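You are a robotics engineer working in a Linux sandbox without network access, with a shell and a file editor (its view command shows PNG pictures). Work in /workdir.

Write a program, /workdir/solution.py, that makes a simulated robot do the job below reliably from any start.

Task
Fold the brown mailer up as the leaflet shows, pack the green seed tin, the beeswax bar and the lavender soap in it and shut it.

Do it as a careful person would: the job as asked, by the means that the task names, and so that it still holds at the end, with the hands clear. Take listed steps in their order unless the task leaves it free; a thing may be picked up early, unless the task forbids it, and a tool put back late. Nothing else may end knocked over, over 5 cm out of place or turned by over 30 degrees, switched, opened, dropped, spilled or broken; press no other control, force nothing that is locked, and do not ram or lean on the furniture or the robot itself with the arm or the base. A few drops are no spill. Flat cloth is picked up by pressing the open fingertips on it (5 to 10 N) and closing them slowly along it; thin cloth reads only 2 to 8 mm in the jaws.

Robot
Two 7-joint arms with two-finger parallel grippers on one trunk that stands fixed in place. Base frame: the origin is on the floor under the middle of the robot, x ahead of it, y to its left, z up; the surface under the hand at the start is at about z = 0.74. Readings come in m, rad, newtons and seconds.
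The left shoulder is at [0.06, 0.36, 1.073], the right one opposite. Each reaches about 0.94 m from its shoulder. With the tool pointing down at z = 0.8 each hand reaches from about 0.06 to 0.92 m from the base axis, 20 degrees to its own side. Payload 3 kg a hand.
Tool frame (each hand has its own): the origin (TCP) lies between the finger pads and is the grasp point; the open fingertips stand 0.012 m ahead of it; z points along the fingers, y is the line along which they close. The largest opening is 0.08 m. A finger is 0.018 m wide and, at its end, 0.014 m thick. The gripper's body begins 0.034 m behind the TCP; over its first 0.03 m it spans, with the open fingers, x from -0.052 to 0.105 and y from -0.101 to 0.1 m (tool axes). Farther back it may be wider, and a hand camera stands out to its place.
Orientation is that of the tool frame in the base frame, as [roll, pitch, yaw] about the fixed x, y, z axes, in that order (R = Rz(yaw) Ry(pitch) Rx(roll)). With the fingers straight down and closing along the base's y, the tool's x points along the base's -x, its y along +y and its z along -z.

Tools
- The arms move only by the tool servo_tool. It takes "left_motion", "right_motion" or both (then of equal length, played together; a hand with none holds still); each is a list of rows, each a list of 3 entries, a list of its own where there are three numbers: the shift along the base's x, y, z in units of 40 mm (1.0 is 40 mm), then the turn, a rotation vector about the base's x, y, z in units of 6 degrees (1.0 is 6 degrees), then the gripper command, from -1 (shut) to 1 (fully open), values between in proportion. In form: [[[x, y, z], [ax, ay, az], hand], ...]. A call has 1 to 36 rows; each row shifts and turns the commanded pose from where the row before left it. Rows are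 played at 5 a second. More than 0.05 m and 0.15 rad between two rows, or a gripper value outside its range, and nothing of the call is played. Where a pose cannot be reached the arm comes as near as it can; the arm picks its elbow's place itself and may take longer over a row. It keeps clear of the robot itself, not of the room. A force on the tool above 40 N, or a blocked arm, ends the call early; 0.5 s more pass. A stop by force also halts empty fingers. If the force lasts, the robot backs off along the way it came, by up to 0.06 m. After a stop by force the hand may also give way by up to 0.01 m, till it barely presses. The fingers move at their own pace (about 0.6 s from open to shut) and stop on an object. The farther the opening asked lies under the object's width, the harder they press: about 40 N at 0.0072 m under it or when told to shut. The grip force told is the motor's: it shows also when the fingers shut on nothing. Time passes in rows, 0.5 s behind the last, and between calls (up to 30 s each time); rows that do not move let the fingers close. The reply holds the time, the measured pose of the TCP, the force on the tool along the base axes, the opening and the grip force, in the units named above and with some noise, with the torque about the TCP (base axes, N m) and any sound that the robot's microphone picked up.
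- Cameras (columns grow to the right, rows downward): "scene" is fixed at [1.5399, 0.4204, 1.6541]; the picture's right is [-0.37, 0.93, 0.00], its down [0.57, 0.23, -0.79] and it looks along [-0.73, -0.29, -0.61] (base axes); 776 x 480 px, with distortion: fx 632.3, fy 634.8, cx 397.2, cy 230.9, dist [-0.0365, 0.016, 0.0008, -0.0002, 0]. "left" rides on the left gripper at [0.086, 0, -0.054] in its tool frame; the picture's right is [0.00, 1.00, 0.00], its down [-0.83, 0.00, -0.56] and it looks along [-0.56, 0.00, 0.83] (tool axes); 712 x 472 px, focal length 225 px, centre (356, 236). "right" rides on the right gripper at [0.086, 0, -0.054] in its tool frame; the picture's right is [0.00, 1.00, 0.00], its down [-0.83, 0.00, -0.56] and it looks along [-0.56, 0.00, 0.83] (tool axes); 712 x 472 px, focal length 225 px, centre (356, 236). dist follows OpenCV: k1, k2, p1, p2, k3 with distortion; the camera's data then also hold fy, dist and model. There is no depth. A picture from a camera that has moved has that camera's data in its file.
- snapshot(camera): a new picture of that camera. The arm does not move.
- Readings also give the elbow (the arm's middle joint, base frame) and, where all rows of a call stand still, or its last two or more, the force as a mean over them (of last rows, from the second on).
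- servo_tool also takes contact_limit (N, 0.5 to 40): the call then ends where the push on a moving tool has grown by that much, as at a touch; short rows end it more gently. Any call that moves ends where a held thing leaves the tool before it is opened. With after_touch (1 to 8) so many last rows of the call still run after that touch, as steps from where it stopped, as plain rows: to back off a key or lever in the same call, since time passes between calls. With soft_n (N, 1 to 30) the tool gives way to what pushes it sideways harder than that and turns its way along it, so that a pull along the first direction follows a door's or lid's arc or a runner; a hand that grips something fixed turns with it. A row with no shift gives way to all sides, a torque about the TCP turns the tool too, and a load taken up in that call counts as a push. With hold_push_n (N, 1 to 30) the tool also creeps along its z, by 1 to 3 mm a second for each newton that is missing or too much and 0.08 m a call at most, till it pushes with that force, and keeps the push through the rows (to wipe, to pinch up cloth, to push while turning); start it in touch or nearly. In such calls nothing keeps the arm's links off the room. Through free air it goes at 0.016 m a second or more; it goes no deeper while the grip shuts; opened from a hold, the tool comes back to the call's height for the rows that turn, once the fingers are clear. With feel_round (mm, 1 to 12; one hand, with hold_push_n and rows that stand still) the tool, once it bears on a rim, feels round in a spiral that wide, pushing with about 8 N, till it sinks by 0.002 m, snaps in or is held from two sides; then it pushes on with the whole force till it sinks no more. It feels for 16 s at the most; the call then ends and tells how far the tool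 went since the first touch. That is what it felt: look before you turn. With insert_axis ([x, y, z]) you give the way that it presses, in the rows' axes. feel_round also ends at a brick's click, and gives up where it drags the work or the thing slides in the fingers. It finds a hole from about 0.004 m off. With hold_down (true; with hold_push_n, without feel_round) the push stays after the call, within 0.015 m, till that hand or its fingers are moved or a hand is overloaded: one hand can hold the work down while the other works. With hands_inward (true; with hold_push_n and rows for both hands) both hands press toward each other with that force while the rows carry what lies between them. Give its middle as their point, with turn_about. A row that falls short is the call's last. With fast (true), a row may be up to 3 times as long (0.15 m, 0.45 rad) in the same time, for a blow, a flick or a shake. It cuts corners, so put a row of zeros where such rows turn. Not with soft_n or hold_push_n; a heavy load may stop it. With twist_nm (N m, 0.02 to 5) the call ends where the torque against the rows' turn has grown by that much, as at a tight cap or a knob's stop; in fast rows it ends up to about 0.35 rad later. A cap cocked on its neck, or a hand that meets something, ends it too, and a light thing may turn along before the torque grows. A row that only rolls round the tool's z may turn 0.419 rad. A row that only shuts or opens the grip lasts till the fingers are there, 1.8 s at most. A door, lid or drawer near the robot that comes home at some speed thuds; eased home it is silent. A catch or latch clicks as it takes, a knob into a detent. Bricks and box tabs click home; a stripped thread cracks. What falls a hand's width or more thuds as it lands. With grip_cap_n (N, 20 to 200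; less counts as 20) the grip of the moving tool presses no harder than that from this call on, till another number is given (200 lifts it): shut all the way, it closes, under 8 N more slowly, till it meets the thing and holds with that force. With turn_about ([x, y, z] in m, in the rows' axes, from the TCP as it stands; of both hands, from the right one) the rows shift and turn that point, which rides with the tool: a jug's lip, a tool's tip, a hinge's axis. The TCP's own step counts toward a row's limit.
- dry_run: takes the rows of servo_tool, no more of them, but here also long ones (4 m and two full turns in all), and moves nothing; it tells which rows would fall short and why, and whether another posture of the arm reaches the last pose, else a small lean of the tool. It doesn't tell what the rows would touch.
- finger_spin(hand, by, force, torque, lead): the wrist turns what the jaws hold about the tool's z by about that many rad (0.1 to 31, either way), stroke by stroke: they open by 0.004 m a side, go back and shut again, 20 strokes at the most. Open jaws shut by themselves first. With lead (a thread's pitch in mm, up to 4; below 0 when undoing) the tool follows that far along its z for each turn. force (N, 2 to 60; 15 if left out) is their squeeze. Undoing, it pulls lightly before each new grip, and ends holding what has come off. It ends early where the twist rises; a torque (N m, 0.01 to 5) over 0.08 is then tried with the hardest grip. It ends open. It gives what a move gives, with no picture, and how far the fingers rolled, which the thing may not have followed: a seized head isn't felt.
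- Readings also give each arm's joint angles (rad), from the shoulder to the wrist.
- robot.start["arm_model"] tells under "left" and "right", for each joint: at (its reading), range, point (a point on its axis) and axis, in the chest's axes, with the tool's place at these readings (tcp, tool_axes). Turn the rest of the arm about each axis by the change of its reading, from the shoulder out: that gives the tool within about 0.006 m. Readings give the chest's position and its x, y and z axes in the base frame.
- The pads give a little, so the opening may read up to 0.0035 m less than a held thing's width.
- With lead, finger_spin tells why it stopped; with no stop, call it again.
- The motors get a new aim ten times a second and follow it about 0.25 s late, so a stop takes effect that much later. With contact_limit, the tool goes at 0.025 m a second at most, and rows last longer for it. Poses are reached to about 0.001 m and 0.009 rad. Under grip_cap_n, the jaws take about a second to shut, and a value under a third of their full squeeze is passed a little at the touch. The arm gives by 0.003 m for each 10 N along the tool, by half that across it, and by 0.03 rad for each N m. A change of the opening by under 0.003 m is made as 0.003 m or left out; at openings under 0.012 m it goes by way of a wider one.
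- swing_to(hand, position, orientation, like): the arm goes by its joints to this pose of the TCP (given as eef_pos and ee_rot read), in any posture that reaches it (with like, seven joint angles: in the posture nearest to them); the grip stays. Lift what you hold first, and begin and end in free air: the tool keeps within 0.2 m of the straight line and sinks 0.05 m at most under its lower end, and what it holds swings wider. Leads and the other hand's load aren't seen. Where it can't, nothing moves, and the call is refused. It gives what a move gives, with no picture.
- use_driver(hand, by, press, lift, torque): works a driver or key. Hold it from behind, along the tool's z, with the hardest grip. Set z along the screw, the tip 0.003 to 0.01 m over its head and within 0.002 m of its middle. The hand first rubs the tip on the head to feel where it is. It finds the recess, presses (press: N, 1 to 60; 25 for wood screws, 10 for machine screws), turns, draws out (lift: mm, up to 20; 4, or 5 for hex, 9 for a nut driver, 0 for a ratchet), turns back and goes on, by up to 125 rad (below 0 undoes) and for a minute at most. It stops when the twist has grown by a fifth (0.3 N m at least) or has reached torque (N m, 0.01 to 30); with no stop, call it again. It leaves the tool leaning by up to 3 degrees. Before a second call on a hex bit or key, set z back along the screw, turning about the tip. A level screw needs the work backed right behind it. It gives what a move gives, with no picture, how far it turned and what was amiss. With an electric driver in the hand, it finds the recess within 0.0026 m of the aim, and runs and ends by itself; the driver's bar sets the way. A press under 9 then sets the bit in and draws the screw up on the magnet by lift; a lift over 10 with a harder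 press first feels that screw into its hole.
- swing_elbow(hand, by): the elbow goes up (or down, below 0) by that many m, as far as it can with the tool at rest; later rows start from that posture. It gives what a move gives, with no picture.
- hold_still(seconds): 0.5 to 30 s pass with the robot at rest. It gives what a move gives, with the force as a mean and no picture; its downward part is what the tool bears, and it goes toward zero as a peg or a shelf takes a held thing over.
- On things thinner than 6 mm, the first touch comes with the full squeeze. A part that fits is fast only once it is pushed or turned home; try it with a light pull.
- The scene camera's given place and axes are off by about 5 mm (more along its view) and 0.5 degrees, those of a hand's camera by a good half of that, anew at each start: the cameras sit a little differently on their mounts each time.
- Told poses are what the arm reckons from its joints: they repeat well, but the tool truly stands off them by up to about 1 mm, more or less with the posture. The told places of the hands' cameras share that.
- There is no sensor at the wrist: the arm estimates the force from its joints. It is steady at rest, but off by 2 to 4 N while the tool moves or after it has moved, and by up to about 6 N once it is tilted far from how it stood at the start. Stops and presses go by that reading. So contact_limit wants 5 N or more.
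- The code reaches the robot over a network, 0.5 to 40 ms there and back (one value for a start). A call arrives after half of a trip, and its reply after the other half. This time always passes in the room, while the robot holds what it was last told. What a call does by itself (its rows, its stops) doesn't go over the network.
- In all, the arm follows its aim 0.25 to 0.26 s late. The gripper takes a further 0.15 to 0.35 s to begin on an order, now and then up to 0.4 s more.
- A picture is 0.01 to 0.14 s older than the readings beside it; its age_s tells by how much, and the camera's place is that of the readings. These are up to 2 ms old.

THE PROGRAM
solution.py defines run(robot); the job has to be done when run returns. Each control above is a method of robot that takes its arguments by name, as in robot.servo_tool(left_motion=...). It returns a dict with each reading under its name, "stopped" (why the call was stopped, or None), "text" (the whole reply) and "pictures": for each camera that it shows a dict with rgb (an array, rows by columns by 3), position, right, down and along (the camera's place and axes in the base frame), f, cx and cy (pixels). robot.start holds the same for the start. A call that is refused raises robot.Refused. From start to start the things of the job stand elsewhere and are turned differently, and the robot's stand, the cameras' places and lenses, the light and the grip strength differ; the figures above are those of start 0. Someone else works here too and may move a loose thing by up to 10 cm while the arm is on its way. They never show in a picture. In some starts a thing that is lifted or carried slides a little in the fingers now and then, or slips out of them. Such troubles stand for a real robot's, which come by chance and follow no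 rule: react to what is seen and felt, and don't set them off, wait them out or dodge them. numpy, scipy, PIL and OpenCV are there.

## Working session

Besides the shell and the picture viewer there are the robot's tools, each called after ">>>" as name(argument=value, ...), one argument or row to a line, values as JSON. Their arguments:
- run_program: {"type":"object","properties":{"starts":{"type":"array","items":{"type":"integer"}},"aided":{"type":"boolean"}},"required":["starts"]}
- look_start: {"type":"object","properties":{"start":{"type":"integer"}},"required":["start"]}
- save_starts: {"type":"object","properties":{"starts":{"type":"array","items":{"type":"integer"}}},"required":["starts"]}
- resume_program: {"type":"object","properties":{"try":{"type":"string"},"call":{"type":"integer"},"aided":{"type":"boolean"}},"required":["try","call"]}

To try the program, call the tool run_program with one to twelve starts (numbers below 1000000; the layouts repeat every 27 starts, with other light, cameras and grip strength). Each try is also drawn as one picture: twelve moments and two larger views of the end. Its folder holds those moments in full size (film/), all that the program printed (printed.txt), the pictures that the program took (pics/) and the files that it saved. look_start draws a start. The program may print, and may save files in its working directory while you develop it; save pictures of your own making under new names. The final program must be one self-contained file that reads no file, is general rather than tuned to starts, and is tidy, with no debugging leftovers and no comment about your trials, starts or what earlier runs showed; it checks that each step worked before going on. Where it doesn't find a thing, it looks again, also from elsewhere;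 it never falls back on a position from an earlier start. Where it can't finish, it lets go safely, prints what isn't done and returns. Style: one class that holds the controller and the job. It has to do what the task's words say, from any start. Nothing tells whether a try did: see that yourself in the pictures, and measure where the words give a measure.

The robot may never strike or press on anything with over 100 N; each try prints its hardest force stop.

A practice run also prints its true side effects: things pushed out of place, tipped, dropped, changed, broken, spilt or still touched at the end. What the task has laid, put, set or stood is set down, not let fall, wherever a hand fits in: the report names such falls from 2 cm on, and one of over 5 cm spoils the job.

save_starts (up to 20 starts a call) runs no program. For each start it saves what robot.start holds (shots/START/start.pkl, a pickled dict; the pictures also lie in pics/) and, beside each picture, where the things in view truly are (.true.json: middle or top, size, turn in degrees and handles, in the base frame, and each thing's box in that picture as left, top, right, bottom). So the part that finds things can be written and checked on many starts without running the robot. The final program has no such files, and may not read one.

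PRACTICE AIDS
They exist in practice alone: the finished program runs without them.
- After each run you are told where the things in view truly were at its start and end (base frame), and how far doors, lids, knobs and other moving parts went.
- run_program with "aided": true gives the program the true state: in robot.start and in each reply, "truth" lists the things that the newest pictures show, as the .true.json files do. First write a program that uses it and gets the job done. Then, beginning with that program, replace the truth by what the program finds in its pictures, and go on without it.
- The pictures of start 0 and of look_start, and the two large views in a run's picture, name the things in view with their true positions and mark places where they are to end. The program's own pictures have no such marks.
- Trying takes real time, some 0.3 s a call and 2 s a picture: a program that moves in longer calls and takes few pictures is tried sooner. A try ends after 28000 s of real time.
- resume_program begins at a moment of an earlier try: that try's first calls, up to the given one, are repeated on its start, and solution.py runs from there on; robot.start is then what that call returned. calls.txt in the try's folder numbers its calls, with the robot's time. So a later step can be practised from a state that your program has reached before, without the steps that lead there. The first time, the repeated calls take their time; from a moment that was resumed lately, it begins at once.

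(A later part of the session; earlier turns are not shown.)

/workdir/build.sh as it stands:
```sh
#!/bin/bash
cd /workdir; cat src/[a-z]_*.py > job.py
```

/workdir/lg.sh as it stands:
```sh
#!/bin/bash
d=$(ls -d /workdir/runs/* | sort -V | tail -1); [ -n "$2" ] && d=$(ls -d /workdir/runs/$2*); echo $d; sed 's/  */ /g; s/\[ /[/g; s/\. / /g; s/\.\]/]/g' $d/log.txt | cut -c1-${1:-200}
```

```bash
cd /workdir && sed -n 1,330p src/f_fold.py
```

```text
    # ------------------------------------------------------------------ poses about the mailer

    @staticmethod
    def finger_extent(axes, normal):
        """How far the shut fingertips reach from their middle along a direction."""
        return 9.6 * abs(normal @ axes[:, 0]) + 12 * abs(normal @ axes[:, 1])

    @staticmethod
    def on_wall(side, angle, radius, lean, x=0.0, camera=None, extent=8.0):
        """Fingertips against the outside of the front (-1) or back (1) wall, at a radius from its crease."""
        y = 51.5 + radius * cos(angle) + 1.5 * sin(angle) + extent * cos(lean)
        z = 1.5 + radius * sin(angle) - 1.5 * cos(angle) - extent * sin(lean)
        return np.array([x, side * y, z]), down(90 * side if camera is None else camera, lean * side), 0

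    def on_ear(self, side, wall, wall_angle, angle, radius, height, axes):
        """Fingertips against the outside of an ear of the front (-1) or back (1) wall."""
        up = np.array([0, wall * cos(wall_angle), sin(wall_angle)])
        inward = np.array([0, -wall * sin(wall_angle), cos(wall_angle)])
        out = np.array([side, 0, 0])
        normal = out * sin(angle) - inward * cos(angle)
        touch = (side * 90, wall * 51.5, 1.5) + up * height + radius * (out * cos(angle) + inward * sin(angle))
        return touch + normal * (1.5 + self.finger_extent(axes, normal)), axes, 0

    @staticmethod
    def tilted(side, tilt, pose):
        """A pose carried along as one side of the mailer is raised about the opposite edge of its floor."""
        spin, edge = turn(y=-side * tilt), np.array([-side * 93, 0, 0])
        return (edge + spin @ (pose[0] - edge), spin @ pose[1], *pose[2:])

    def on_flap(self, side, outer, bend, radius, lean, deeper=0.0, tilt=0.0, y=0.0, gap=0.0, out=0.0):
        """The back of a finger against a side flap's inner wall, which is bent against its outer wall."""
        x, z = (93.3, 1.5) + sum(length * np.array([cos(angle), sin(angle)]) for length, angle in (
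            (58, outer), (6.9, outer + bend / 2), (radius, outer + bend), (1.5, outer + bend - 90)))
        axes = down(-90, 0, side * lean)
        touch = self.tilted(side, tilt, (np.array([side * x, y, z]), axes))[0]
        return touch + deeper * axes[:, 2] + (12 + gap / 2) * np.array([side * cos(lean), 0, -sin(lean)]) + (side * out, 0, 0), axes, gap

    @staticmethod
    def astride(side, x, z, gap, lean=0.0):
        """The jaws astride a side wall, with the outer finger's pad at x and z."""
        return np.array([side * (x - gap / 2 * cos(lean)), 0, z + gap / 2 * sin(lean)]), down(-90, 0, side * lean)

    @staticmethod
    def on_lid(angle, height):
        """A point up the lid, which stands at an angle, and the ways up it and out of its inside."""
        up = np.array([0, -sin(angle - 1.5), cos(angle - 1.5)])
        return (0, 53, 59.5) + height * up, up, np.array([0, -up[2], up[1]])

    def on_wing(self, side, angle, height, radius, lid, swivel, out=0.0):
        """A corner of the fingertips against the outside of a wing."""
        point, _, forward = self.on_lid(lid, height)
        outward = np.array([side, 0, 0])
        normal = outward * sin(angle) - forward * cos(angle)
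        axes = turn(z=side * swivel) @ down(90 - 90 * side, 0, 42 * side)
        corner = axes @ (np.tanh(4 * normal @ axes) * (9.6, 12, 0))
        touch = point + outward * (82 + out) + radius * (outward * cos(angle) + forward * sin(angle))
        return touch + corner + normal * (1.5 + self.finger_extent(axes, normal) - normal @ corner), axes, 0

    def on_tuck(self, lid, angle, radius, lean, off=0.0, deeper=0.0):
        """An edge of the fingertips on the outside of the tuck flap."""
        _, along, inward = self.on_lid(lid + angle, 0)
        axes = down(-90, -lean)
        touch = self.on_lid(lid, 99.6)[0] + radius * along - (1.5 + off) * inward + (0, deeper, 0)
        return touch + axes @ (-9 * np.tanh(8 * inward @ axes[:, 0]), 0, 0.6), axes, 0

    def round_tuck(self, lid, angle):
        """The jaws on both faces of the tuck flap, from its left corner."""
        along = self.on_lid(lid + angle, 0)[1]
        return self.on_lid(lid, 99.6)[0] + 26 * along + (-58, 0, 0), turn(x=lid + angle - 1.5) @ down(0, 0, -55)

    def round_front(self, x, camera, lean=0.0, height=38.0):
        """The jaws on both faces of the front wall, from above."""
        angle = np.clip(self.angle("front"), 78, 92)
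        return np.array([x, -51.5 - (height + 5) / np.tan(np.radians(angle)), height]), down(camera, angle - 90, lean)

    # ------------------------------------------------------------------ holding and moving the mailer

    def take_hold(self, hand, pose, *then, partner=()):
        """Close the jaws on card at the pose that a function gives, after a close look."""
        def back(distance):
            tip, axes = pose()
            return tip - distance * axes[:, 2], axes, 36

        self.come(hand, raised(back(35), 35), pose(), *then, partner=partner)
        self.look()
        self.work(hand, back(35))
        if self.work(hand, pose(), step=8, contact_limit=7):
            raise RuntimeError("the fingers came down on the card")
        self.grip(hand, 0)
        if not 1.2 < self.opening(hand) < 14:
            raise RuntimeError("the jaws missed the card")

    def front_hold(self, hand):
        side = SIDE[hand]
        return self.round_front(-56 * side, 90 + 90 * side, -30 * side)

    @staticmethod
    def side_hold(hand):
        return np.array([-90.0 * SIDE[hand], -22, 42]), down(-90, -38)

    def settle(self, poses, outline, yaw):
        """Carry the mailer by its front wall to where these poses can be taken, unless they can be here."""
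        yaw = self.yaw if abs(wrap(self.yaw - yaw - 5)) < 18 else yaw
        near = self.centre if yaw == self.yaw else np.array([max(self.work_place[0][0], 560 - yaw / 1.7), self.centre[1], 0])
        place, yaw = self.station(poses, outline, yaw, near, stay=35 * (yaw == self.yaw))
        if np.linalg.norm(place - self.centre) < 13 and yaw == self.yaw:
            return
        by = wrap(yaw - self.yaw)
        options = []
        for hand, camera in itertools.product(HANDS, (0, 180)):
            tip, axes = self.round_front(0, camera)
            way = [((place - self.centre) * t @ turn(z=self.yaw) + turn(z=by * t) @ tip + 7 * UP, turn(z=by * t) @ axes)
                   for t in np.linspace(0, 1, 7)]
            cost = self.effort(hand, [self.world(pose) for pose in way])
            room = min(self.hand_room(*self.world(pose)) for pose in way)
            options.append((cost + 8 * max(0, 15 - room), hand, camera, way))
        _, hand, camera, way = min(options, key=lambda option: option[0])
        self.park(OTHER[hand], wide=True)
        self.take_hold(hand, lambda: self.round_front(0, camera), *way)
        tip, axes = self.aim[hand]
        by, start = wrap(yaw - self.yaw), self.centre
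        way = [(start + (place - start) * t + turn(z=by * t) @ (tip - start), turn(z=by * t) @ axes) for t in np.linspace(0, 1, 7)]
        try:
            stop = self.go(hand, *[raised(pose, 7) for pose in way], way[-1], step=14, sweep=4)
        finally:
            by = turn_between(axes, self.pose(hand)[1])[2]
            self.state[:3] = *(self.pose(hand)[0] + turn(z=by) @ (start - tip))[:2], self.yaw + by
        if stop:
            raise RuntimeError(stop)
        self.let_go(hand)
        self.park(*HANDS)
        self.look()

    # ------------------------------------------------------------------ laying the blank out

    def plan_work(self):
        """Choose where the blank is to lie, and map how far each cell of the table is out of the work's way."""
        circle = [(233 * cos(angle), 37 + 233 * sin(angle), 0) for angle in range(0, 360, 15)]
        poses = {"right": [(PIVOT, down(-90, -8)), self.on_wall(-1, 1, 68, 3, 30), self.on_wall(-1, 1, 66, 0, 30, 0),
                           self.on_wall(-1, 55, 45, 22, 30), self.on_wall(-1, 135, 45, 24, 30)],
                 "left": [(np.array([-25, 12, 6]), down(90, 22)), self.on_wall(1, 8, 215, 42)]}
        self.work_place = place, yaw = self.station(poses, circle, 0, np.array([560, self.centre[1], 0]), GOODS)
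        pivot = place + turn(z=yaw) @ PIVOT
        drag = pivot - self.world((PIVOT, np.eye(3)))[0]
        free = np.any([self.footprint(drag * t) for t in np.linspace(0, 1, 5)], 0)
        free |= self.stencil([self.oblong(110, 420, 210)], place, yaw)
        free |= (np.linalg.norm(GRID - pivot[:2], axis=2) < 233) | self.stencil([self.oblong(220, 470, 20)], place, 0)
        behind = (GRID[..., 0] > place[0]) & (np.abs(GRID[..., 1] - place[1]) < 200)
        self.siding = self.distance_to(free | behind)

    def lay_out(self):
        """Pin the blank with one fingertip, drag it to its place and push it round the pin with the other hand."""
        place, yaw = self.work_place
        goal = place + turn(z=yaw) @ PIVOT
        for _ in range(24):
            pivot = self.centre + turn(z=self.yaw) @ PIVOT
            drag, by = goal - pivot, wrap(yaw - self.yaw)
            there = np.linalg.norm(drag) < 16
            if there and abs(by) < 5:
                break
            hand = "right" if there or self.spare_reach("right", pivot, down(-90, -8)) > 12 else "left"
            axes = down(90 * SIDE[hand], 8 * SIDE[hand])
            if hand != self.pressing or np.linalg.norm(self.aim[hand][0] - pivot) > 32:
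                if self.pressing:
                    self.lift_off(40)
                if self.aim[hand][0][2] > 60 or np.linalg.norm(self.aim[hand][0] - pivot) > 120:
                    self.park(OTHER[hand], wide=hand == "left")
                    pushes = [(goal + 200 * turn(z=angle)[:, 0], down(90)) for angle in (130, 80, 30) if hand == "right"]
                    self.travel(hand, (pivot + 70 * UP, axes, 0), (pivot, axes), (goal, axes), partner=pushes)
                    self.look()
                pivot = self.centre + turn(z=self.yaw) @ PIVOT
                self.go(hand, (pivot + 30 * UP, axes), (pivot + 6 * UP, axes), step=15)
                self.press(hand, 9)
                self.look()
            elif there:
                self.push_round(1.1 * by)
            else:
                self.go(hand, (self.aim[hand][0] + drag * (1.15, 1.15, 0), axes), step=6)
                self.state[:2] += drag[:2]
                self.look()
        if self.pressing:
            self.lift_off(50)
        self.park(*HANDS)
        self.look()

    def push_round(self, by):
        """One stroke of the left fingertips on an edge of the blank, round the pin of the right ones."""
        sense = np.sign(by)
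        pin = self.pose("right")[0] * (1, 1, 0)
        edges = (((188, -47), (0, -1), 70), ((-188, 47), (0, 1), 70), ((81, 224), (1, 0), 45), ((-137, -76), (-1, 0), 40),
                 ((101, -105.7), (0.07, -1), 20), ((-118, 191), (-0.3, 0.95), 14))
        other = self.spheres("right", self.joints("right"))
        options = []
        for (point, normal, most), camera in itertools.product(edges, (60, 90, 120)):
            point, normal = (np.array([sense * x, y, 0]) @ turn(z=-self.yaw) for x, y in (point, normal))
            arm = self.centre + point - pin
            axes, way = down(camera), []
            for angle in np.linspace(0, np.clip(by, -most, most), int(min(abs(by), most) / 6) + 2):
                spin = turn(z=angle)
                tip = pin + spin @ (arm + normal * self.finger_extent(axes, spin @ normal)) + 1.2 * UP
                beside = abs(wrap(bearing(tip - pin) - camera)) < 75 and wrap(bearing(tip - pin) - bearing(pin - SHOULDER["left"]) - 60) > -8
                balls = np.vstack([self.hand_at(tip + rise * UP, axes) for rise in (0, 100)])
                room = min(self.hand_room(tip, axes), self.apart(balls, other).min(), np.hypot(*(tip - SHOULDER["left"])[:2]) - 315)
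                if not beside or min(self.spare_reach("left", tip, axes), room) < 12:
                    break
                way.append((tip, axes, 0))
                reached = angle
            if len(way) > 1:
                options.append((abs(reached) - self.posture("left", way[::4] + way[-1:])[0] / 3, abs(reached), way, normal))
        for _, angle, way, normal in sorted(options, key=lambda option: -option[0]):
            start, end = ((pose[0] + 10 * turn(z=turned) @ normal, *pose[1:]) for pose, turned in ((way[0], 0), (way[-1], sense * angle)))
            if self.routes("left", [raised(start, 50), start, *way[::4]]):
                break
        else:
            raise RuntimeError("no edge of the blank is in reach")
        self.travel("left", raised(start, 50), start, *way[::4])
        self.go("left", raised(start, 10), raised(start, 4), start, *way, end, raised(end, 20), (end[0] + (end[0] - pin) / 8 + 90 * UP, end[1]), step=12)
        by = 0.9 * sense * angle
        self.state[:3] = *(pin + turn(z=by) @ (self.centre - pin) - angle / 3.5 * turn(z=by / 2) @ normal)[:2], self.yaw + by
        self.look()

    # ------------------------------------------------------------------ front and back walls

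    def pin(self, hand, x, y, axes, force, *then, partner=()):
        """Come over a point of the mailer, look, and press it on the table."""
        low = np.array([x, y, 11.0]), axes, 0
        self.come(hand, raised(low, 80), low, *then, partner=partner)
        self.look()
        self.work(hand, raised(low, 40), low, step=15)
        self.press(hand, force)

    def fold_front(self):
        """Rub the front wall's edge up off the table, then get under it and bend it well past upright."""
        def rub(angle, radius=55):
            return self.on_wall(-1, angle, radius, -1, 30, 0, 12)

        def bend(angle, radius=45, lean=24):
            return self.on_wall(-1, angle, radius, lean, 30, extent=10)

        self.pin("left", -25, 12, down(90, 22), 19, partner=[rub(0.5), bend(35, 48, 20), bend(138)])
        if self.angle("front") < 6:
            self.come("right", raised(rub(0.5, 66), 60), rub(0.5), rub(28))
            self.look()
            self.work("right", raised(rub(0.5, 66), 10), rub(0.5, 66), step=12)
            self.work("right", rub(0.5), rub(0.5), *map(rub, (4, 8, 15, 22)), rub(28, 54), step=2.5)
            self.wait(3)
            self.work("right", rub(20, 57), rub(10, 70), raised(rub(10, 70), 40), step=6)
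            self.expect({"front": 10})
        start = max(2, self.angle("front") - 20)
        way = [bend(*values) for values in ((2, 53.5, 3), (8, 53.5, 5), (16, 53.5, 8), (25, 52, 14), (35, 48, 20), (55, 45, 22),
                                            (75,), (90,), (105,), (120,), (130,), (138,)) if values[0] >= start]
        outside = bend(start, 70, 3)
        self.come("right", raised(outside, 50), outside, *way[::3])
        self.work("right", raised(outside, 8), outside, step=12)
        self.work("right", *way, step=4.5)
        self.wait(6)
        self.work("right", *map(bend, (120, 100, 80, 60)), bend(60, 90), step=10)
        self.expect({"front": 80})
        self.lift_off(70)
        self.park(*HANDS)
        self.look("front")

    def crease_back(self):
        """The lid is too limp to lift the back wall by, so hold that flat and swing the floor up instead."""
        def swung(angle, lean):
            return np.array([60, 51.5 - 103 * cos(angle) + 34 * sin(lean), 1.5 + 103 * sin(angle) + 34 * cos(lean)]), down(0, lean)

        way = [swung(*values) for values in ((10, -4), (20, -2), (35, 0), (50, 2), (65, 3), (80, 4), (90, 5), (96, 6))]
        presser = np.array([-65.0, 84, 6]), down(90, 22)
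        self.settle({"right": [swung(0, -4), way[-1]], "left": [presser]}, BLANK, 0)
        self.pin("left", *presser[0][:2], presser[1], 18, partner=way[1::2])
        self.take_hold("right", lambda: swung(0, -4), *way[1::2])
        stop = self.work("right", *way, step=8)
        if not stop:
            self.wait(10)
            stop = self.work("right", *way[-3:2:-1], step=8)
        if stop:
            raise RuntimeError(stop)
        self.lift_off(25)
        self.work("left", (np.array([-65, 130, 70]), presser[1]), (np.array([-65, 300, 90]), presser[1]))
        self.work("right", *way[2::-1], swung(0, -4), step=8)
        self.let_go("right", 40)
        self.expect({"front": 52, "back": 45})
        self.park(*HANDS)
        self.look("front", "back")

    def fold_walls(self):
        """Bend the back wall and then the front wall so far over that they spring back to upright."""
        def back(angle, radius=47, lean=42):
            return self.on_wall(1, angle, radius, lean)

        def front(angle, radius=47, lean=42):
            return self.on_wall(-1, angle, radius, lean)

        leaning = down(-90, -22)
        holder = np.array([-10.0, -22, 14]), leaning
        outside = front(32, 70, 22)
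        self.settle({"right": [(np.array([-10, -22, 3]), down(-90)), outside, front(90), front(150, 47, 35)],
                     "left": [back(8, 215), back(160, 47, 26)]}, BLANK, 0)
        under = [back(8, 215), back(10, 150), back(15, 110), back(25, 75)]
        self.pin("right", -10, -22, down(-90), 12, holder, outside, front(90), front(150), partner=[under[0], back(90), back(150)])
        self.press("right", 19, self.world(holder)[1])
        self.come("left", raised(under[0], 160), *under, back(90))
        self.work("left", *under)
        self.work("left", back(40, 55), *map(back, (55, 70, 85, 100, 115, 130, 138, 144, 150)), step=6)
        self.wait(2)
        self.lift_off(14)
        self.work("right", (np.array([-10, -55, 70]), leaning), (np.array([0, -105, 75]), leaning), outside, step=12)
        self.work("left", back(148, 47, 34), back(152, 47, 30), back(156, 47, 28), back(160, 47, 26), step=3, sweep=2.5)
        self.wait(12)
        self.work("left", back(148, 47, 34), back(134), step=6)
        self.work("right", front(42, 55, 26), front(60, 47, 34), *map(front, (75, 90, 110, 125, 135)),
                  front(143, 47, 40), front(149, 47, 37), front(154, 47, 35), step=5, sweep=3)
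        self.wait(12)
        ease = ((130,), (110,), (90,), (70, 50, 34), (45, 65, 25))
        self.move([self.world(back(*values)) for values in ease], [self.world(front(*values)) for values in ease], step=10)
        self.move([self.world(back(30, 110, 35)), self.world(back(40, 200, 25))], [self.world(front(60, 110, 15))])
        self.expect({"front": 86, "back": 85, "lid": -17})
        self.expect({(ear, side): -11 for ear in ("front ear", "back ear") for side in (1, -1)})
        self.park(*HANDS)
        self.look("front", "back", "lid")

    # ------------------------------------------------------------------ ears and side walls

    def fold_ears(self, side):
        """Hold the front wall with one hand and bend both ears of a side in with the other."""
        hand = "right" if side > 0 else "left"

        def back(angle, radius, height, swivel, lean_y, lean_x, wall):
            return self.on_ear(side, 1, wall, angle, radius, height, down(-90 + side * swivel, lean_y, side * lean_x))
```

```bash
cd /workdir && sed -n 330,570p src/f_fold.py; cat x2.py rp.py
```

```text
            return self.on_ear(side, 1, wall, angle, radius, height, down(-90 + side * swivel, lean_y, side * lean_x))

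        def front(angle, radius, height, lean_y, lean_x):
            return self.on_ear(side, -1, 87, angle, radius, height, down(-90, lean_y, side * lean_x))

        def beside(x, y, z, axes=down(-90 + side * 20, -2, 25 * side)):
            return np.array([side * x, y, z]), axes, 0

        behind = [beside(175, 30, 100), beside(160, 60, 30), beside(158, 81, 16), beside(135, 81, 15)]
        backs = [back(*values) for values in (
            (15, 43, 14, 20, 0, 25, 85), (30, 41, 14, 15, 2, 25, 88), (45, 40, 14, 5, 0, 25, 88), (60, 39, 14, 0, -8, 25, 88),
            (75, 38, 15, 0, -13, 23, 88), (90, 36, 16, 0, -14, 20, 88), (120, 33, 18, 0, -14, 10, 83),
            (140, 31, 21, 0, -14, 5, 76), (155, 31, 23, 0, -12, 2, 70), (165, 31, 25, 0, -10, 0, 66))]
        fronts = [front(*values) for values in (
            (-28, 38, 24, -3, 18), (0, 36, 24, -3, 18), (30, 35, 24, -3, 20), (60, 34, 24, -3, 22), (90, 34, 24, -3, 22),
            (120, 33, 24, 0, 16), (140, 33, 26, 0, 12), (155, 33, 28, 2, 10), (165, 33, 29, 3, 8))]
        poses = self.roll_poses(side)
        poses[hand] += [behind[2], backs[-1], fronts[0]]
        self.settle(poses, FLAPS, -90)
        way = behind + backs[::3] + fronts[::4]
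        self.take_hold(OTHER[hand], partial(self.front_hold, OTHER[hand]), partner=way)
        self.come(hand, *way)
        self.look()
        if self.angle(("back ear", side)) < 80:
            self.work(hand, *behind[1:], step=12)
            self.work(hand, *backs, step=7)
            self.wait(10)
            self.work(hand, *backs[7:4:-1], beside(120, 8, 25, down(-90, -14, 20 * side)), beside(135, -20, 75, fronts[0][1]), step=9)
            self.expect({("back ear", side): 97, "back": 69})
        if self.angle(("front ear", side)) < 80:
            self.work(hand, raised(fronts[0], 50), fronts[0], step=15)
            self.work(hand, *fronts[1:], step=7)
            self.wait(10)
            self.work(hand, *fronts[6:3:-1], beside(120, -22, 30, fronts[4][1]), beside(135, -30, 100, fronts[4][1]), step=9)
            self.expect({("front ear", side): 98})
        self.let_go(OTHER[hand])
        self.park(*HANDS)
        self.look(("back ear", side), ("front ear", side), "back")

    def right_back_wall(self, hand):
        """Bending the ears has pushed the back wall out: pull it upright again by one of them."""
        side = -SIDE[hand]
        crease = np.array([0, 51.5, 1.5])

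        def on_ear(wall):
            spin = turn(x=wall - 69)
            return crease + spin @ (side * 86, -9.5, 40.5), spin @ down(-90, 8)

        wall = self.angle("back")
        self.come(hand, (*raised(on_ear(wall), 55), 28), on_ear(wall), on_ear(97))
        self.work(hand, on_ear(wall), step=10)
        self.grip(hand, 0, 20)
        self.work(hand, *map(on_ear, np.linspace(wall, 97, 4)), step=4, sweep=4)
        self.wait(8)
        self.grip(hand, 24)
        self.shift(hand, back=45, step=12)
        self.expect({"back": 85, ("back ear", side): 91})

    def roll_poses(self, side):
        hand = "right" if side > 0 else "left"
        return {hand: [self.on_flap(side, 0, 0, 56.4, 25, 10, 10, -22, out=15), self.astride(side, 96, 10, 20)],
                OTHER[hand]: [self.front_hold(OTHER[hand])]}

    def roll_side(self, side):
        """Stand a side flap up, roll it over the ears and press its tab into the slot in the floor."""
        hand = "right" if side > 0 else "left"
        holder = OTHER[hand]
        self.settle(self.roll_poses(side), FLAPS, -90)
        self.take_hold(holder, partial(self.front_hold, holder), partner=self.roll_poses(side)[hand])
        if self.angle("back") < 82:
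            self.right_back_wall(hand)

        def flap(*values, **named):
            return self.on_flap(side, *values, **named)

        under = flap(0, 0, 56.4, 25, 10, 10, -22, out=15)
        if self.angle(("outer", side)) < 25:
            self.come(hand, raised(under, 70), under, flap(60, 40, 44, 18), self.astride(side, 96, 10, 20))
            self.look()
            hold = self.local(self.aim[holder][0]), turn(z=-self.yaw) @ self.aim[holder][1]
            self.move(**{hand: [self.world(under)], holder: [self.world(self.tilted(side, 10, hold))]}, step=12, sweep=2)
            lift = ((0, 0, 10, 10), (10, 2, 11, 7), (20, 8, 11, 3), (30, 15, 11, 0), (42, 24, 11, 0))
            self.move(**{hand: [self.world(flap(outer, bend, 56.4, 25, deeper, tilt, -22)) for outer, bend, deeper, tilt in lift],
                         holder: [self.world(self.tilted(side, values[3], hold)) for values in lift]}, step=6, sweep=1.2)
            over = ((52, 33, 22, -18), (62, 42, 18, -12), (75, 52, 12, -6), (88, 65, 6, 0), (92, 80, 3, 0))
            self.work(hand, *[flap(outer, bend, 44, lean, y=y) for outer, bend, lean, y in over], step=8)
            self.wait(5)
            self.work(hand, flap(75, 62, 44, 10), flap(60, 52, 44, 12), flap(45, 45, 44, 12), flap(45, 45, 44, 12, out=25), step=12)
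        else:
            self.come(hand, raised(flap(35, 45, 44, 12, out=35), 80), self.astride(side, 96, 10, 20))
            self.work(hand, flap(35, 45, 44, 12, out=35), step=12)
        self.work(hand, flap(45, 45, 44, 12, out=25, gap=54), step=12)
        self.grip(hand, 54)
        self.work(hand, *[flap(outer, bend, 46, 12, gap=54) for outer, bend in ((50, 50), (62, 55), (78, 65), (88, 78))], step=8)
        self.work(hand, self.astride(side, 103, 50, 54, 12), self.astride(side, 96.5, 48, 54, 12), step=4)
        for x, z, gap, lean in ((96.5, 38, 52, 6), (96.5, 30, 42, 0), (96.5, 24, 32, 0), (96, 21, 22, 0), (96, 21, 15, 0)):
            self.insist(hand, self.astride(side, x, z, gap, lean), step=4)
            self.grip(hand, gap)
        self.insist(hand, self.astride(side, 95.5, 21, 10), step=4)
        self.grip(hand, 0, 20)
        self.insist(hand, self.astride(side, 95.5, 9, 10), step=1.5)
        self.grip(hand, 24)
        upright = down(-90)
        self.work(hand, (np.array([side * 90, 0, 30]), upright), (np.array([side * 88, 0, 85]), upright), step=10)
        self.grip(hand, 0)
        self.work(hand, (np.array([side * 88, 0, 70]), upright), step=10)
        self.work(hand, (np.array([side * 88, 0, 53]), upright), step=1.2, contact_limit=18)
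        self.work(hand, (np.array([side * 88, 0, 100]), upright), step=12)
        square = {(part, side): 90 for part in ("outer", "top", "inner", "front ear", "back ear")}
        self.expect({**square, "front": 89, "back": 89})
        self.let_go(holder)
        self.park(*HANDS)
        self.look(("outer", side))
        if 80 < self.angle(("outer", side)) < 104:
            self.expect(square)
            self.locked.update(square)

    def insist(self, hand, pose, **options):
        """Go to a pose about the mailer, also where the card slides in the jaws on the way."""
        for _ in range(4):
            if not self.work(hand, pose, **options):
                return

    # ------------------------------------------------------------------ the lid

    def fold_wing(self, side):
        """Hold the far side wall and bend a wing round until it springs back to just inside square."""
        hand = "right" if side > 0 else "left"
        lid = self.angle("lid")

        def wing(*values, **named):
            return self.on_wing(side, *values, **named)

        start = min(-25, self.angle(("wing", side)) - 25)
        behind = [wing(start, 48, 38, lid, 0, out=45), wing(start, 48, 38, lid, 0)]
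        way = [wing(*values) for values in (
            (10, 48, 38, lid + 4, 0), (30, 45, 37, lid + 10, -5), (55, 40, 35, lid + 12, -20), (90, 34, 33, -10, -45),
            (120, 30, 32, -20, -62), (140, 30, 32, -27, -72), (150, 30, 32, -31, -78), (154, 30, 32, -33, -79))]
        self.settle({hand: [behind[0], way[3], way[-1]], OTHER[hand]: [self.side_hold(OTHER[hand])]}, BOX, -90)
        self.take_hold(OTHER[hand], partial(self.side_hold, OTHER[hand]), partner=behind + way[1::2])
        self.come(hand, (np.array([side * 200, -20, 140]), behind[0][1], 0), *behind, *way[1::2])
        self.look()
        self.work(hand, behind[0])
        self.work(hand, behind[1], *way, step=8)
        self.wait(10)
        clear = wing(75, 34, 38, -20, -45)
        self.work(hand, way[5], way[4], wing(90, 34, 33, -20, -45), clear, step=10)
        self.work(hand, (clear[0] + (side * 60, -60, 30), clear[1]))
        self.expect({("wing", side): 96})
        self.let_go(OTHER[hand], 32)
        self.park(*HANDS)
        self.look(("wing", side), "lid")

    def fold_tuck(self):
        """Take the tuck flap by its faces and turn it forward."""
        way = [self.round_tuck(*values) for values in ((-28, 25), (-30, 50), (-30, 75), (-30, 90), (-30, 100))]
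        poses = [self.round_tuck(-17, 0), *way[::2]]
        self.settle({"left": poses, "right": [self.side_hold("right")]}, BOX, -90)
        self.take_hold("right", partial(self.side_hold, "right"), partner=poses)
        self.take_hold("left", lambda: self.round_tuck(self.angle("lid"), self.angle("tuck")), *way[::2])
        self.work("left", *way, step=8, sweep=4.5)
        self.wait(8)
        self.work("left", self.round_tuck(-28, 80), self.round_tuck(-26, 60), step=8, sweep=4.5)
        self.let_go("left")
        self.expect({"tuck": 53})
        self.let_go("right", 32)
        self.park(*HANDS)
        self.look("tuck", "lid")

    def shut(self):
        """Bring the lid down with one hand, steady it with the other while the flap is tucked in, and press it home."""
        def stop(z, y=64.5):
            return np.array([0, y, z]), down(90, 2), 0

        def on_top(z):
            return np.array([0, -37, z]), down(-90, -25), 0

        self.settle({"right": [self.on_tuck(-17, 53, 30, 0, 50), self.on_tuck(52, 118, 30, 30), on_top(60)],
                     "left": [stop(11), stop(130, 100)]}, BOX, 0)
        lid, tuck = self.angle("lid"), self.angle("tuck")
        sweep = [self.on_tuck(*values) for values in ((lid, tuck, 34, 0), (lid + 8, tuck + 9, 34, 0), (4, 70, 34, 0), (20, 76, 34, 0),
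                                                      (35, 78, 34, 0), (45, 78, 34, 10), (50, 78, 32, 15))]
        self.come("right", raised(self.on_tuck(lid, tuck, 30, 0, 15), 40), *sweep[::2], self.on_tuck(52, 118, 30, 30), on_top(60),
                  partner=[stop(130, 120), stop(11)])
        self.work("right", self.on_tuck(lid, tuck, 30, 0, 15))
        self.work("right", *sweep, step=8)
        self.expect({"lid": 52, "tuck": 62})
        self.come("left", stop(130, 120), stop(11))
        self.look("lid", "tuck")
        self.work("left", stop(90, 78), step=20)
        self.work("left", stop(44, 78), stop(44), stop(34), step=5)
        lag = 0.0
        for values, z in (((52, 95, 30, 25), 34), ((52, 110, 30, 30), 34), ((52, 118, 30, 30), 34), ((52, 118, 30, 30), 34),
                          ((57, 117, 28, 30), 29.5), ((62, 115, 26, 30), 25), ((66, 113, 25, 30), 21.5), ((69, 111, 24, 30), 19)):
            self.move([self.world(stop(z))], [self.world(self.on_tuck(*values, deeper=lag))], step=4)
            give = {hand: self.local(self.pose(hand)[0]) - self.local(self.aim[hand][0]) for hand in HANDS}
            lag = give["left"][1] - give["right"][1]
        toward = turn(z=self.yaw)[:, 1]
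        self.shift("right", -18 * toward, step=4)
        self.shift("right", -22 * toward + 40 * UP, step=10)
        self.work("left", stop(11), step=3)
        self.work("right", on_top(110))
        self.work("right", on_top(85), step=8)
        self.work("right", on_top(60), step=2.5)
        self.work("left", stop(11, 72), stop(100, 85), step=20)
        self.wait(5)
        self.work("right", on_top(75), step=3)
        self.work("right", on_top(120))
        self.expect({"lid": 91, "tuck": 92})
        self.park(*HANDS)
        self.look("lid")

    # ------------------------------------------------------------------ the job

    def steps(self):
        """The job in the leaflet's order: what each step is, how it is done and how to tell that it is."""
        def laid_out():
            return abs(wrap(self.yaw - self.work_place[1])) < 9 and np.linalg.norm(self.centre - self.work_place[0]) < 25

        def within(low, high, *creases):
            return lambda: all(low < self.angle(crease) < high for crease in creases)

        yield "finding the things", self.survey, lambda: self.siding is not None
        yield "making room", self.clear_table, lambda: not self.in_the_way()
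        yield "laying the blank out", self.lay_out, laid_out
        yield "raising the front wall", self.fold_front, within(68, 100, "front")
        yield "creasing the back wall", self.crease_back, within(28, 100, "back")
        yield "standing both walls up", self.fold_walls, within(79, 100, "front", "back")
        for side in (1, -1):
            yield "folding the ears in", partial(self.fold_ears, side), within(84, 125, ("front ear", side), ("back ear", side))
        for side in (-1, 1):
            yield "locking a side wall", partial(self.roll_side, side), lambda side=side: ("outer", side) in self.locked
        for side in (1, -1):
            yield "folding a wing", partial(self.fold_wing, side), within(90, 115, ("wing", side))
        yield "folding the tuck flap", self.fold_tuck, within(35, 90, "tuck")
        for name in PLACES:
            yield "packing the " + name, partial(self.pack, name), lambda name=name: name not in self.goods
        yield "shutting the lid", self.shut, within(86, 100, "lid")
from rp import *
nm=['upper']*4+['elbow']*3+['fore']*3+['bar']*4+['bulge']+['w6']*2+['body']*14+['finger']*6+['cam']*2+['box']*3+['wrist']*4
class J(MailerJob):
    def routes(s,hand,way,partner=()):
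        r=super().routes(hand,way,partner); c,q=s.posture(hand,way); ar=s.surroundings(hand); print('routes',len(r),way[0][0],bearing(way[0][1][:,0]),c,q*100); return r
    def travel(s,*a,**k): raise SystemExit
j=at('071_start11',75,'look',J); j.state=j.dump['true']; print(j.state[:3],j.joints('right')*100,j.joints('left')*100, j.goods)
cv2.imwrite('pics/o.png',np.uint8(np.dstack([j.clutter.clip(0,100)*2,j.support.clip(0,100)*2,j.footprint()*200]))[::-1,::-1].repeat(2,0).repeat(2,1))
j.push_round(1.1*wrap(-j.yaw))
"""replay helpers: at('071_start4', n) -> job with the state of dump n, views"""
import pickle, glob, sys, types, time, os
os.environ.setdefault('OMP_NUM_THREADS','1'); os.environ.setdefault('OPENBLAS_NUM_THREADS','1')
from job import *
import job
np.set_printoptions(precision=1, suppress=True, linewidth=200)
SH = dict(zip(CREASES, "fw bw lid tk rfe rbe ro rt ri rw lfe lbe lo lt li lw".split()))
def fmt(e, lim=3.5): return f"{e[0]:5.1f} {e[1]:5.1f} {e[2]:5.1f} " + " ".join(f"{SH[k]}={v:.0f}" for k, v in zip(CREASES, e[3:]) if abs(v) > lim)
def dumps(run, kind): return sorted(int(f.split('/d')[-1][:4]) for f in glob.glob(f'/workdir/runs/{run}/d*_{kind}.pkl'))
_steps = {}
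def at(run, n, kind='*', cls=MailerJob, robot=None):
    d = f'/workdir/runs/{run}'
    if run not in _steps: _steps[run] = ([pickle.load(open(f, 'rb')) for f in sorted(glob.glob(d + '/step*.pkl'))], pickle.load(open(f'/workdir/shots/{int(run.split("start")[1]) % 27}/start.pkl', 'rb')))
    steps, st = _steps[run]
    j = cls(robot(st) if robot else types.SimpleNamespace(start=st, Refused=KeyError))
    import copy
    vars(j).update(copy.deepcopy(([s for s in steps if s[2] <= n] or steps)[-1][0]))
    u = j.dump = pickle.load(open(sorted(glob.glob(f'{d}/d{n:04}_{kind}.pkl'))[0], 'rb')); j.reply = u['reply']
    for k in ('state', 'goods', 'locked', 'certainty', 'held', 'mounts', 'wood'): setattr(j, k, u[k])
    j.aim = {h: j.pose(h) for h in HANDS}; j.gap = {h: j.opening(h) for h in HANDS}
    for c, p in u['pics']: p['rgb'] = cv2.imdecode(p['jpg'], 1)[..., ::-1]
    j.pics = u['pics'][-3:]; j.views = [j.view(c, p) for c, p in j.pics]
    return j
def crop(j, v, rgb, states, size=400, pts=None):
    keep = j.state.copy(); P = []
    for st, col in states:
        j.state = st.copy(); p, _, b = j.rims(); P.append((j.project(v, p[j.in_sight(v, b)]), col))
    j.state = keep
    al = np.vstack([p for p, _ in P] + ([pts] if pts is not None else [])).clip(0, np.array(rgb.shape[1::-1]) - 1); lo, hi = al.min(0) - 20, al.max(0) + 20; c, h = (lo + hi) / 2, (hi - lo).max() / 2; k = size / 2 / h
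    im = cv2.warpAffine(np.ascontiguousarray(rgb[..., ::-1]), np.array([[k, 0, size / 2 - k * c[0]], [0, k, size / 2 - k * c[1]]]), (size, size), flags=cv2.INTER_CUBIC)
    for p, col in P:
        for q in (p - c) * k + size / 2: cv2.circle(im, tuple(np.int32(q.clip(-999, 999))), 1, col, -1)
    return im
```

View /workdir/pics/o.png

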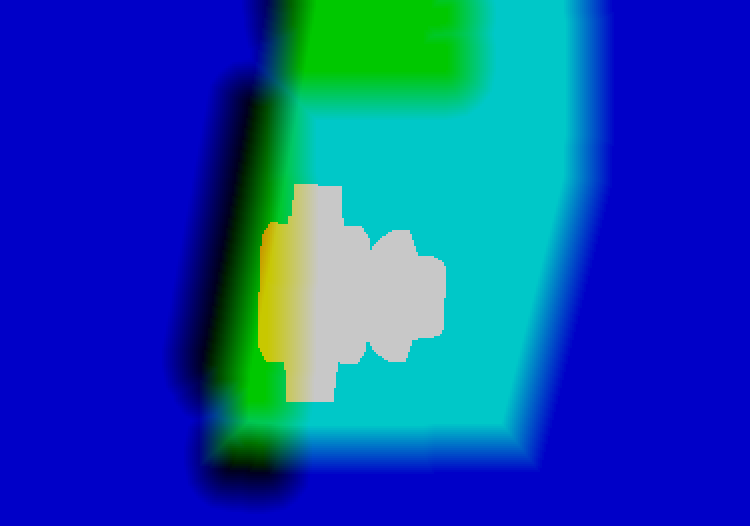

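```bash
cd /workdir && ls runs/071_start11 runs/071_start11/film runs/071_start11/pics | head -80; ./lg.sh 220 071_start11 | tail -40; cat mock.py mall.sh
```

```text
runs/071_start11:
calls.txt
d0015_good.pkl
d0017_good.pkl
d0019_good.pkl
d0028_good.pkl
d0032_good.pkl
d0034_good.pkl
d0036_good.pkl
d0043_good.pkl
d0047_good.pkl
d0049_good.pkl
d0051_good.pkl
d0058_good.pkl
d0065_look.pkl
d0071_look.pkl
d0075_look.pkl
d0082_look.pkl
d0087_look.pkl
d0091_look.pkl
d0097_look.pkl
d0104_look.pkl
d0108_look.pkl
d0112_look.pkl
d0118_look.pkl
d0125_look.pkl
d0129_look.pkl
d0133_look.pkl
d0139_look.pkl
d0146_look.pkl
d0150_look.pkl
film
film.png
log.txt
pics
printed.txt
solution.py
step00.pkl
step01.pkl
step02.pkl
survey.pkl

runs/071_start11/film:
00_0s.png
01_8s.png
02_36s.png
03_64s.png
04_89s.png
05_100s.png
06_119s.png
07_131s.png
08_153s.png
09_162s.png
10_184s.png
11_198s.png

runs/071_start11/pics:
000_left.json
000_left.png
000_right.json
000_right.png
000_scene.json
000_scene.png
002_scene.json
002_scene.png
003_left.json
003_left.png
004_right.json
004_right.png
006_scene.json
006_scene.png
007_left.json
007_left.png
008_right.json
008_right.png
010_scene.json
010_scene.png
011_left.json
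011_left.png
012_right.json
TROUBLE RuntimeError('no edge of the blank is in reach') push_round:1297<lay_out:1258
-- laying the blank out: x=562 y=220 yaw=178 est [562 221 -181.9 -0.3 1.2 -1.9 0.1 0.1 1.2 0.1 2.2 -2.9 0.3 0.4 1.5 0.3 3.4 -4.4 -2.2]
 98 133s grip:425<let_go:452<recover:1679 r [-0.3 36.7 3.4] e[-0.4 -0.3 3.4] F[0.8 2.1 6.9] g0.0 
 99 135s let_go:453<recover:1679 r [-0.4 48.6 79.1] e[-0.2 0.5 -0.2] F[-1.1 -0.3 0.2] g0.0 
 100 135s grip:425<let_go:454<recover:1679 r [-0.5 48.4 79.3] e[-0.2 0.3 0 ] F[-0.9 -0.3 0.4] g0.0 
 101 136s recover:1680 r [-0 48.4 108.7] e[0.2 0.3 -0.6] F[-0.8 -0.3 1.4] g0.0 
 104 LOOK look:873<recover:1684 6s [263, 103] moved [-0 -0 0.1] rwt=3 riw=-5 liw=-5 ERR [0.3 1.2 0 ] riw=-5 liw=-5
 105 144s travel:495<park:523<recover:1685 r [53.5 201.7 315.4] e F[-0.9 -0.2 1.4] g0.0 
 108 LOOK look:873<recover:1686 6s [304, 116] moved [-0.2 -0.1 0 ] riw=-3 liw=-5 ERR [0.1 1.1 0 ] liw=-5
 109 153s travel:495<lay_out:1251 r [0.7 36.7 73 ] e F[-0.8 0.3 1.8] g0.0 
 112 LOOK look:873<lay_out:1252 1s [247, 8] moved [0.4 0.3 -0.1] ERR [0.5 1.4 -0.1] riw=-4 liw=-5
 113 155s lay_out:1254 r [-0.5 37 9.2] e[-0.5 -0 0.2] F[-0.4 0.7 1.5] g0.0 
 114 156s press:438<lay_out:1255 r [-0.7 37 3.8] e[-0.7 -0 1.8] F[0.7 0.9 3.7] g0.0 
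 115 157s press:438<lay_out:1255 r [-0.7 36.9 3.7] e[-0.7 -0.1 3.4] F[2.1 2.5 7.4] g0.0 
 118 LOOK look:873<lay_out:1256 1s [189, 22] moved [-0.2 -0.3 -0 ] ERR [0.3 0.9 -0 ] liw=-4
TROUBLE RuntimeError('no edge of the blank is in reach') push_round:1297<lay_out:1258
-- laying the blank out: x=562 y=220 yaw=178 est [561.9 220.9 -181.9 -0.3 1.1 -2 0.6 0 0.9 0 2.1 -2.7 0 0.2 1.4 0.2 3.2 -4 -2 ]
 119 159s grip:425<let_go:452<recover:1679 r [-0.9 36.5 3.7] e[-0.7 -0.1 3.4] F[2 2.5 7.5] g0.0 
 120 161s let_go:453<recover:1679 r [-1.5 48 80.1] e[-0.9 0.2 0.5] F[0.8 -0.2 0.5] g0.0 
 121 162s grip:425<let_go:454<recover:1679 r [-1.4 48 80.5] e[-0.8 0.2 0.9] F[0.2 -0.4 0.4] g0.0 
 122 162s recover:1680 r [-1.4 48.4 109.4] e[-0.8 0.6 -0.2] F[-0.2 -0.1 0.9] g0.0 
 125 LOOK look:873<recover:1684 8s [263, 74] moved [0.1 -0.2 0.1] rwt=4 riw=-5 lwt=3 liw=-5 ERR [0.3 1 0 ] rwt=4 riw=-5 liw=-5
 126 171s travel:495<park:523<recover:1685 r [53.5 201.5 315.5] e F[-0.9 -0.4 0.6] g0.0 
 129 LOOK look:873<recover:1686 7s [304, 103] moved [-0.1 0.1 0 ] riw=-4 liw=-5 ERR [0.3 1.1 0 ] riw=-4 liw=-5
 130 180s travel:495<lay_out:1251 r [0.3 36.5 73 ] e F[0.1 0.2 1.4] g0.0 
 133 LOOK look:873<lay_out:1252 1s [249, -12] moved [-0.2 0.5 -0 ] ERR [0 1.6 0 ] riw=-4 liw=-6
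 134 182s lay_out:1254 r [-0.3 37.2 9.6] e[-0.3 0.2 0.6] F[1 0 1.2] g0.0 
 135 183s press:438<lay_out:1255 r [-0.5 37.2 3.7] e[-0.5 0.2 1.7] F[0 -0.5 3 ] g0.0 
 136 184s press:438<lay_out:1255 r [-0.5 37.2 3.6] e[-0.5 0.2 3.4] F[1.7 1.4 7.3] g0.0 
 139 LOOK look:873<lay_out:1256 1s [189, 189, 24] moved [0.2 -0.5 -0.1] ERR [0.2 1 -0 ] liw=-4
TROUBLE RuntimeError('no edge of the blank is in reach') push_round:1297<lay_out:1258
-- laying the blank out: x=562 y=220 yaw=178 est [561.8 220.8 -181.9 -0.3 1.2 -2 0.5 -0.2 1.1 -0.1 2.1 -2.7 0.8 0.2 1.2 0.1 3.3 -4.1 -2.4]
 140 185s grip:425<let_go:452<recover:1679 r [-0.3 36.6 3.6] e[-0.5 0.1 3.4] F[1.7 1.3 7.2] g0.0 
 141 188s let_go:453<recover:1679 r [-0.7 48.2 79.5] e[-0.5 0.6 0 ] F[-0.3 0.4 1.3] g0.0 
 142 188s grip:425<let_go:454<recover:1679 r [-0.8 48.3 79.4] e[-0.6 0.7 -0.1] F[-0.3 0.4 1.5] g0.0 
 143 189s recover:1680 r [-0.3 48.5 109.5] e[-0.1 0.9 0 ] F[0.6 -0.6 0.9] g0.0 
 146 LOOK look:873<recover:1684 7s [261, 104] moved [0.2 0.1 0 ] rwt=3 riw=-5 lwt=3 liw=-5 ERR [0.4 1.2 0 ] riw=-5 liw=-5
 147 198s travel:495<park:523<recover:1685 r [53.3 201.8 315.7] e F[-0.3 -0.4 1.8] g0.0 
 150 LOOK look:873<recover:1686 7s [304, 86] moved [-0.2 -0.4 0 ] riw=-3 liw=-5 ERR [0.2 0.7 0 ] liw=-5
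== FAILED laying the blank out tries 4 real 177s
import pickle,sys,time,inspect,os,json,warnings
os.environ['OMP_NUM_THREADS']=os.environ['OPENBLAS_NUM_THREADS']='1'
from job import *
from t0 import truth
np.set_printoptions(precision=0,suppress=True,linewidth=200); cv2.setNumThreads(1)
class Refused(Exception): pass
class Fake:
    Refused=Refused
    def __init__(s,S):
        s.start=S; s.q={h:np.array(S[h+'_joint angles']) for h in HANDS}; s.gap={h:80. for h in HANDS}; s.hold={h:0 for h in HANDS}
        s.cmd={}; s.calls=0; s.t=0; s.w={}
    def bind(s,j):
        assert len(j.spheres("left",s.q["left"]))-len(j.hand_spheres())==ARM
        s.j=j
        for h in HANDS: s.sync(h)
        j.reply=s.out(); j.aim={h:j.pose(h) for h in HANDS}
    def sync(s,h):
        F=s.j.chain(h,s.q[h])[7]; s.cmd[h]=(F[:3,3]-TIP*F[:3,2],F[:3,:3])
    trace=None
    def out(s,hs=()):
        if s.trace and s.step.startswith(s.trace):
            w='<'.join(f"{f[0].f_code.co_name}:{f[0].f_lineno}" for f in s.stack() if f[0].f_code.co_name not in('move','go','work','come','attempt','run','shift','grip') and f[0].f_code.co_filename.endswith('job.py'))
            for h in hs:
                F=s.j.chain(h,s.q[h])[7]; print('   ',h[0],F[:3,3],f"cam {bearing(F[:3,0]):.0f} lean {np.degrees(np.arccos(min(1,-F[2,2]))):.0f}",s.q[h]*100,w)
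        o={'stopped':None,'text':'','clock':s.t}
        for h in HANDS:
            F=s.j.chain(h,s.q[h])[7]
            o[h+'_eef_pos']=(F[:3,3]-TIP*F[:3,2]+TABLE*UP)/1000; o[h+'_ee_rot']=Rotation.from_matrix(F[:3,:3]).as_euler('xyz')
            o[h+'_joint angles']=s.q[h].copy(); o[h+'_finger_gap']=max(s.gap[h],s.hold[h])/1000; o[h+'_wrist_force']=[0,0,0]
        return o
    def note(s,k,v,tag=''):
        if v<s.w.get(k,(1e9,))[0]:
            s.w[k]=(v,tag+'<'.join(f"{f.function}:{f.lineno}" for f in [inspect.getframeinfo(x[0],0) for x in s.stack()] if f.function not in('move','go','work','come','attempt','run','shift','grip') and f.filename.endswith('job.py')) if v<s.lim[k] else '')
    lim={'arms':4,'room':3,'miss':-2,'link':15,'joint':4,'card':0}
    def stack(s):
        f=sys._getframe(); o=[]
        while f: o.append((f,)); f=f.f_back
        return o
    def check(s,hs,swing=False):
        j=s.j; B={h:j.spheres(h,s.q[h],max(s.gap[h],s.hold[h])) for h in HANDS}
        n=len(j.hand_spheres()); D=np.linalg.norm(B['left'][:,None,:3]-B['right'][:,:3],axis=2)-B['left'][:,3:]-B['right'][:,3]
        nm=['upper']*4+['elbow']*3+['fore']*3+['bar']*4+['bulge']+['w6']*2+['body']*14+['finger']*6+['cam']*2+['box']*3+['wrist']*4
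        a,b=np.unravel_index(D.argmin(),D.shape); s.note('arms',D.min(),f'L{nm[a]}-R{nm[b]} ')
        for h in hs:
            b=B[h]
            if j.clutter is not None: s.note('room',(j.room(b[:,:3],GOODS if 'pick' in [f[0].f_code.co_name for f in s.stack()] or s.step in('making room',) else ())-b[:,3]).min())
            card=j.card_points(); card=np.c_[card,np.zeros(len(card))]
            cols=np.array([(*SHOULDER[side][:2], z, 70) for side in HANDS for z in (20, 100, 180)])
            for tag,v,o in(('table',b[:-n,2]-b[:-n,3],0),('card',j.apart(b[2:-n],card),2),('col',j.apart(b[2:],cols),2)): s.note('link',v.min(),f'{h[0]}{nm[o+v.argmin()]}-{tag} ')
            if swing: s.note('card',j.apart(b,card).min())
            v=100*np.abs(s.q[h]-j.limits).min(0); s.note('joint',v.min(),f'{h[0]}{v.argmin()+1} ')
    def servo_tool(s,left_motion=None,right_motion=None,**kw):
        M={h:m for h,m in zip(HANDS,(left_motion,right_motion)) if m}; n=len(next(iter(M.values()))); acc=0
        assert n<=36 and all(len(m)==n for m in M.values())
        s.calls+=1; s.t+=n*.2+.5
        for i in range(n):
            for h in M:
                d,a,g=M[h][i]; d=np.array(d)*40; a=np.array(a)*6
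                assert np.linalg.norm(d)<=50 and np.linalg.norm(a)<=8.59 and -1<=g<=1,(d,a,g)
                p,R=s.cmd[h]; s.cmd[h]=(p+d,turn(*a)@R); acc+=np.linalg.norm(d)+3*np.linalg.norm(a); g=(g+1)*40
                if g==0 and s.gap[h]>0:
                    fs={f[0].f_code.co_name:f[0] for f in s.stack()}
                    s.hold[h]=fs['pick'].f_locals['width'] if 'pick' in fs else 3 if 'take_hold' in fs else 0
                if g>s.hold[h]: s.hold[h]=0
                s.gap[h]=g
            if acc>25 or i==n-1:
                acc=0
                for h in M:
                    p,R=s.cmd[h]
                    if 'hold_push_n' in kw: p=p+R[:,2]*(p[2]+TIP*R[2,2]-3)/-R[2,2]; s.cmd[h]=(p,R)
                    s.q[h],miss=s.j.solve(h,(p+TIP*R[:,2],R),s.q[h]); s.note('miss',-miss)
                s.check(M)
        return s.out(M)
    def swing_to(s,hand,position,orientation,like):
        R=Rotation.from_euler('xyz',orientation).as_matrix(); p=np.array(position)*1000-TABLE*UP
        q,miss=s.j.solve(hand,(p+TIP*R[:,2],R),np.array(like)); q0=s.q[hand]; s.calls+=1; s.t+=4
        if miss>3: raise Refused('reach')
        for t in np.linspace(0.1,1,10): s.q[hand]=q0+(q-q0)*t; s.check([hand],True)
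        s.sync(hand); return s.out([hand])
    def hold_still(s,seconds): s.calls+=1; s.t+=seconds; return s.out()
class Mock(MailerJob):
    def survey(s):
        T=truth(s.n); f=f'shots/{s.n}/maps.pkl'; m=T['brown mailer']; s.state[:3]=*np.array(m['centre'][:2])*1000,m['yaw']
        for n in GOODS: s.goods[n]=(np.array([*T[n]['centre'][:2],0])*1000,T[n]['yaw'])
        if not os.path.exists(f):
            V=[s.view(c,p) for c,p in s.robot.start['pictures'].items()]; cov=s.map_table(V); s.map_clutter(cov)
            pickle.dump((s.leaflet,s.support,s.clutter),open(f,'wb'))
        s.leaflet,s.support,s.clutter=pickle.load(open(f,'rb'))
        if 'mailer leaflet' in T:
            l=T['mailer leaflet']; s.leaflet=(np.array([*l['centre'][:2],0])*1000-turn(z=l['yaw'])@[0,96.5,0],l['yaw'])
        if s.n not in(4,12):
            s.support=s.distance_to((GRID[...,0]<215)|(GRID[...,1]>s.leaflet[0][1]+420)); s.clutter=s.distance_to(GRID[...,0]>1010)
        x,y,_=s.world((PIVOT,np.eye(3)))[0]
        s.move(*[[raised(s.aim[h],max(0,330-s.aim[h][0][2]))] for h in HANDS],step=40)
        for ahead,camera in((max(x-190,380),135),(min(x+50,660),45)):
            s.move(*[[(np.array([ahead,y+190*SIDE[h],330]),down(camera*SIDE[h]))] for h in HANDS],step=40)
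        s.plan_work()
    def look(s,*c): s.looks+=1
    def look_at_good(s,*a): s.looks+=.33; return 0
    def check_packed(s,*a): pass
    def attempt(s,name,work,done):
        r=s.robot; r.w={}; r.step=name; t=time.time(); c=r.calls; err=''
        try: work()
        except (RuntimeError,Refused) as e:
            import traceback; err=f' FAIL {e} '+'<'.join(f"{f.name}:{f.lineno}" for f in traceback.extract_tb(e.__traceback__)[:0:-1] if f.name not in('move','go','work','come'))
        bad=' '.join(f"{k}={v[0]:.0f}[{v[1]}]" for k,v in r.w.items() if v[0]<r.lim[k])
        if bad or err or s.verbose or not done(): print(f"{s.n:2} {name[:22]:22} {s.state[:3]} c{r.calls-c} {time.time()-t:.0f}s {bad}{err}{'' if done() else ' NOTDONE'}",flush=True)
        return not err
if __name__=='__main__':
    v='-v' in sys.argv; Fake.trace=tuple(a[2:] for a in sys.argv if a.startswith('-t')); Fake.step=''
    for n in [int(a) for a in sys.argv[1:] if a.isdigit()] or range(27):
        r=Fake(pickle.load(open(f'shots/{n}/start.pkl','rb'))); j=Mock(r); j.n=n; j.looks=0; j.verbose=v; r.bind(j); t=time.time()
        import io,contextlib,builtins,job
        job.print=lambda *a:None
        j.run(); print(f"{n:2} == calls {r.calls} looks {j.looks:.0f} robot {r.t:.0f}s cpu {time.time()-t:.0f}s",flush=True)
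#!/bin/bash
cd /workdir; ./build.sh
python3 mock.py $(seq 0 13) > /tmp/m1.txt 2>&1 & python3 mock.py $(seq 14 26) > /tmp/m2.txt 2>&1; wait; cat /tmp/m1.txt /tmp/m2.txt | grep -v ' == ' | cut -c1-${1:-210}
```

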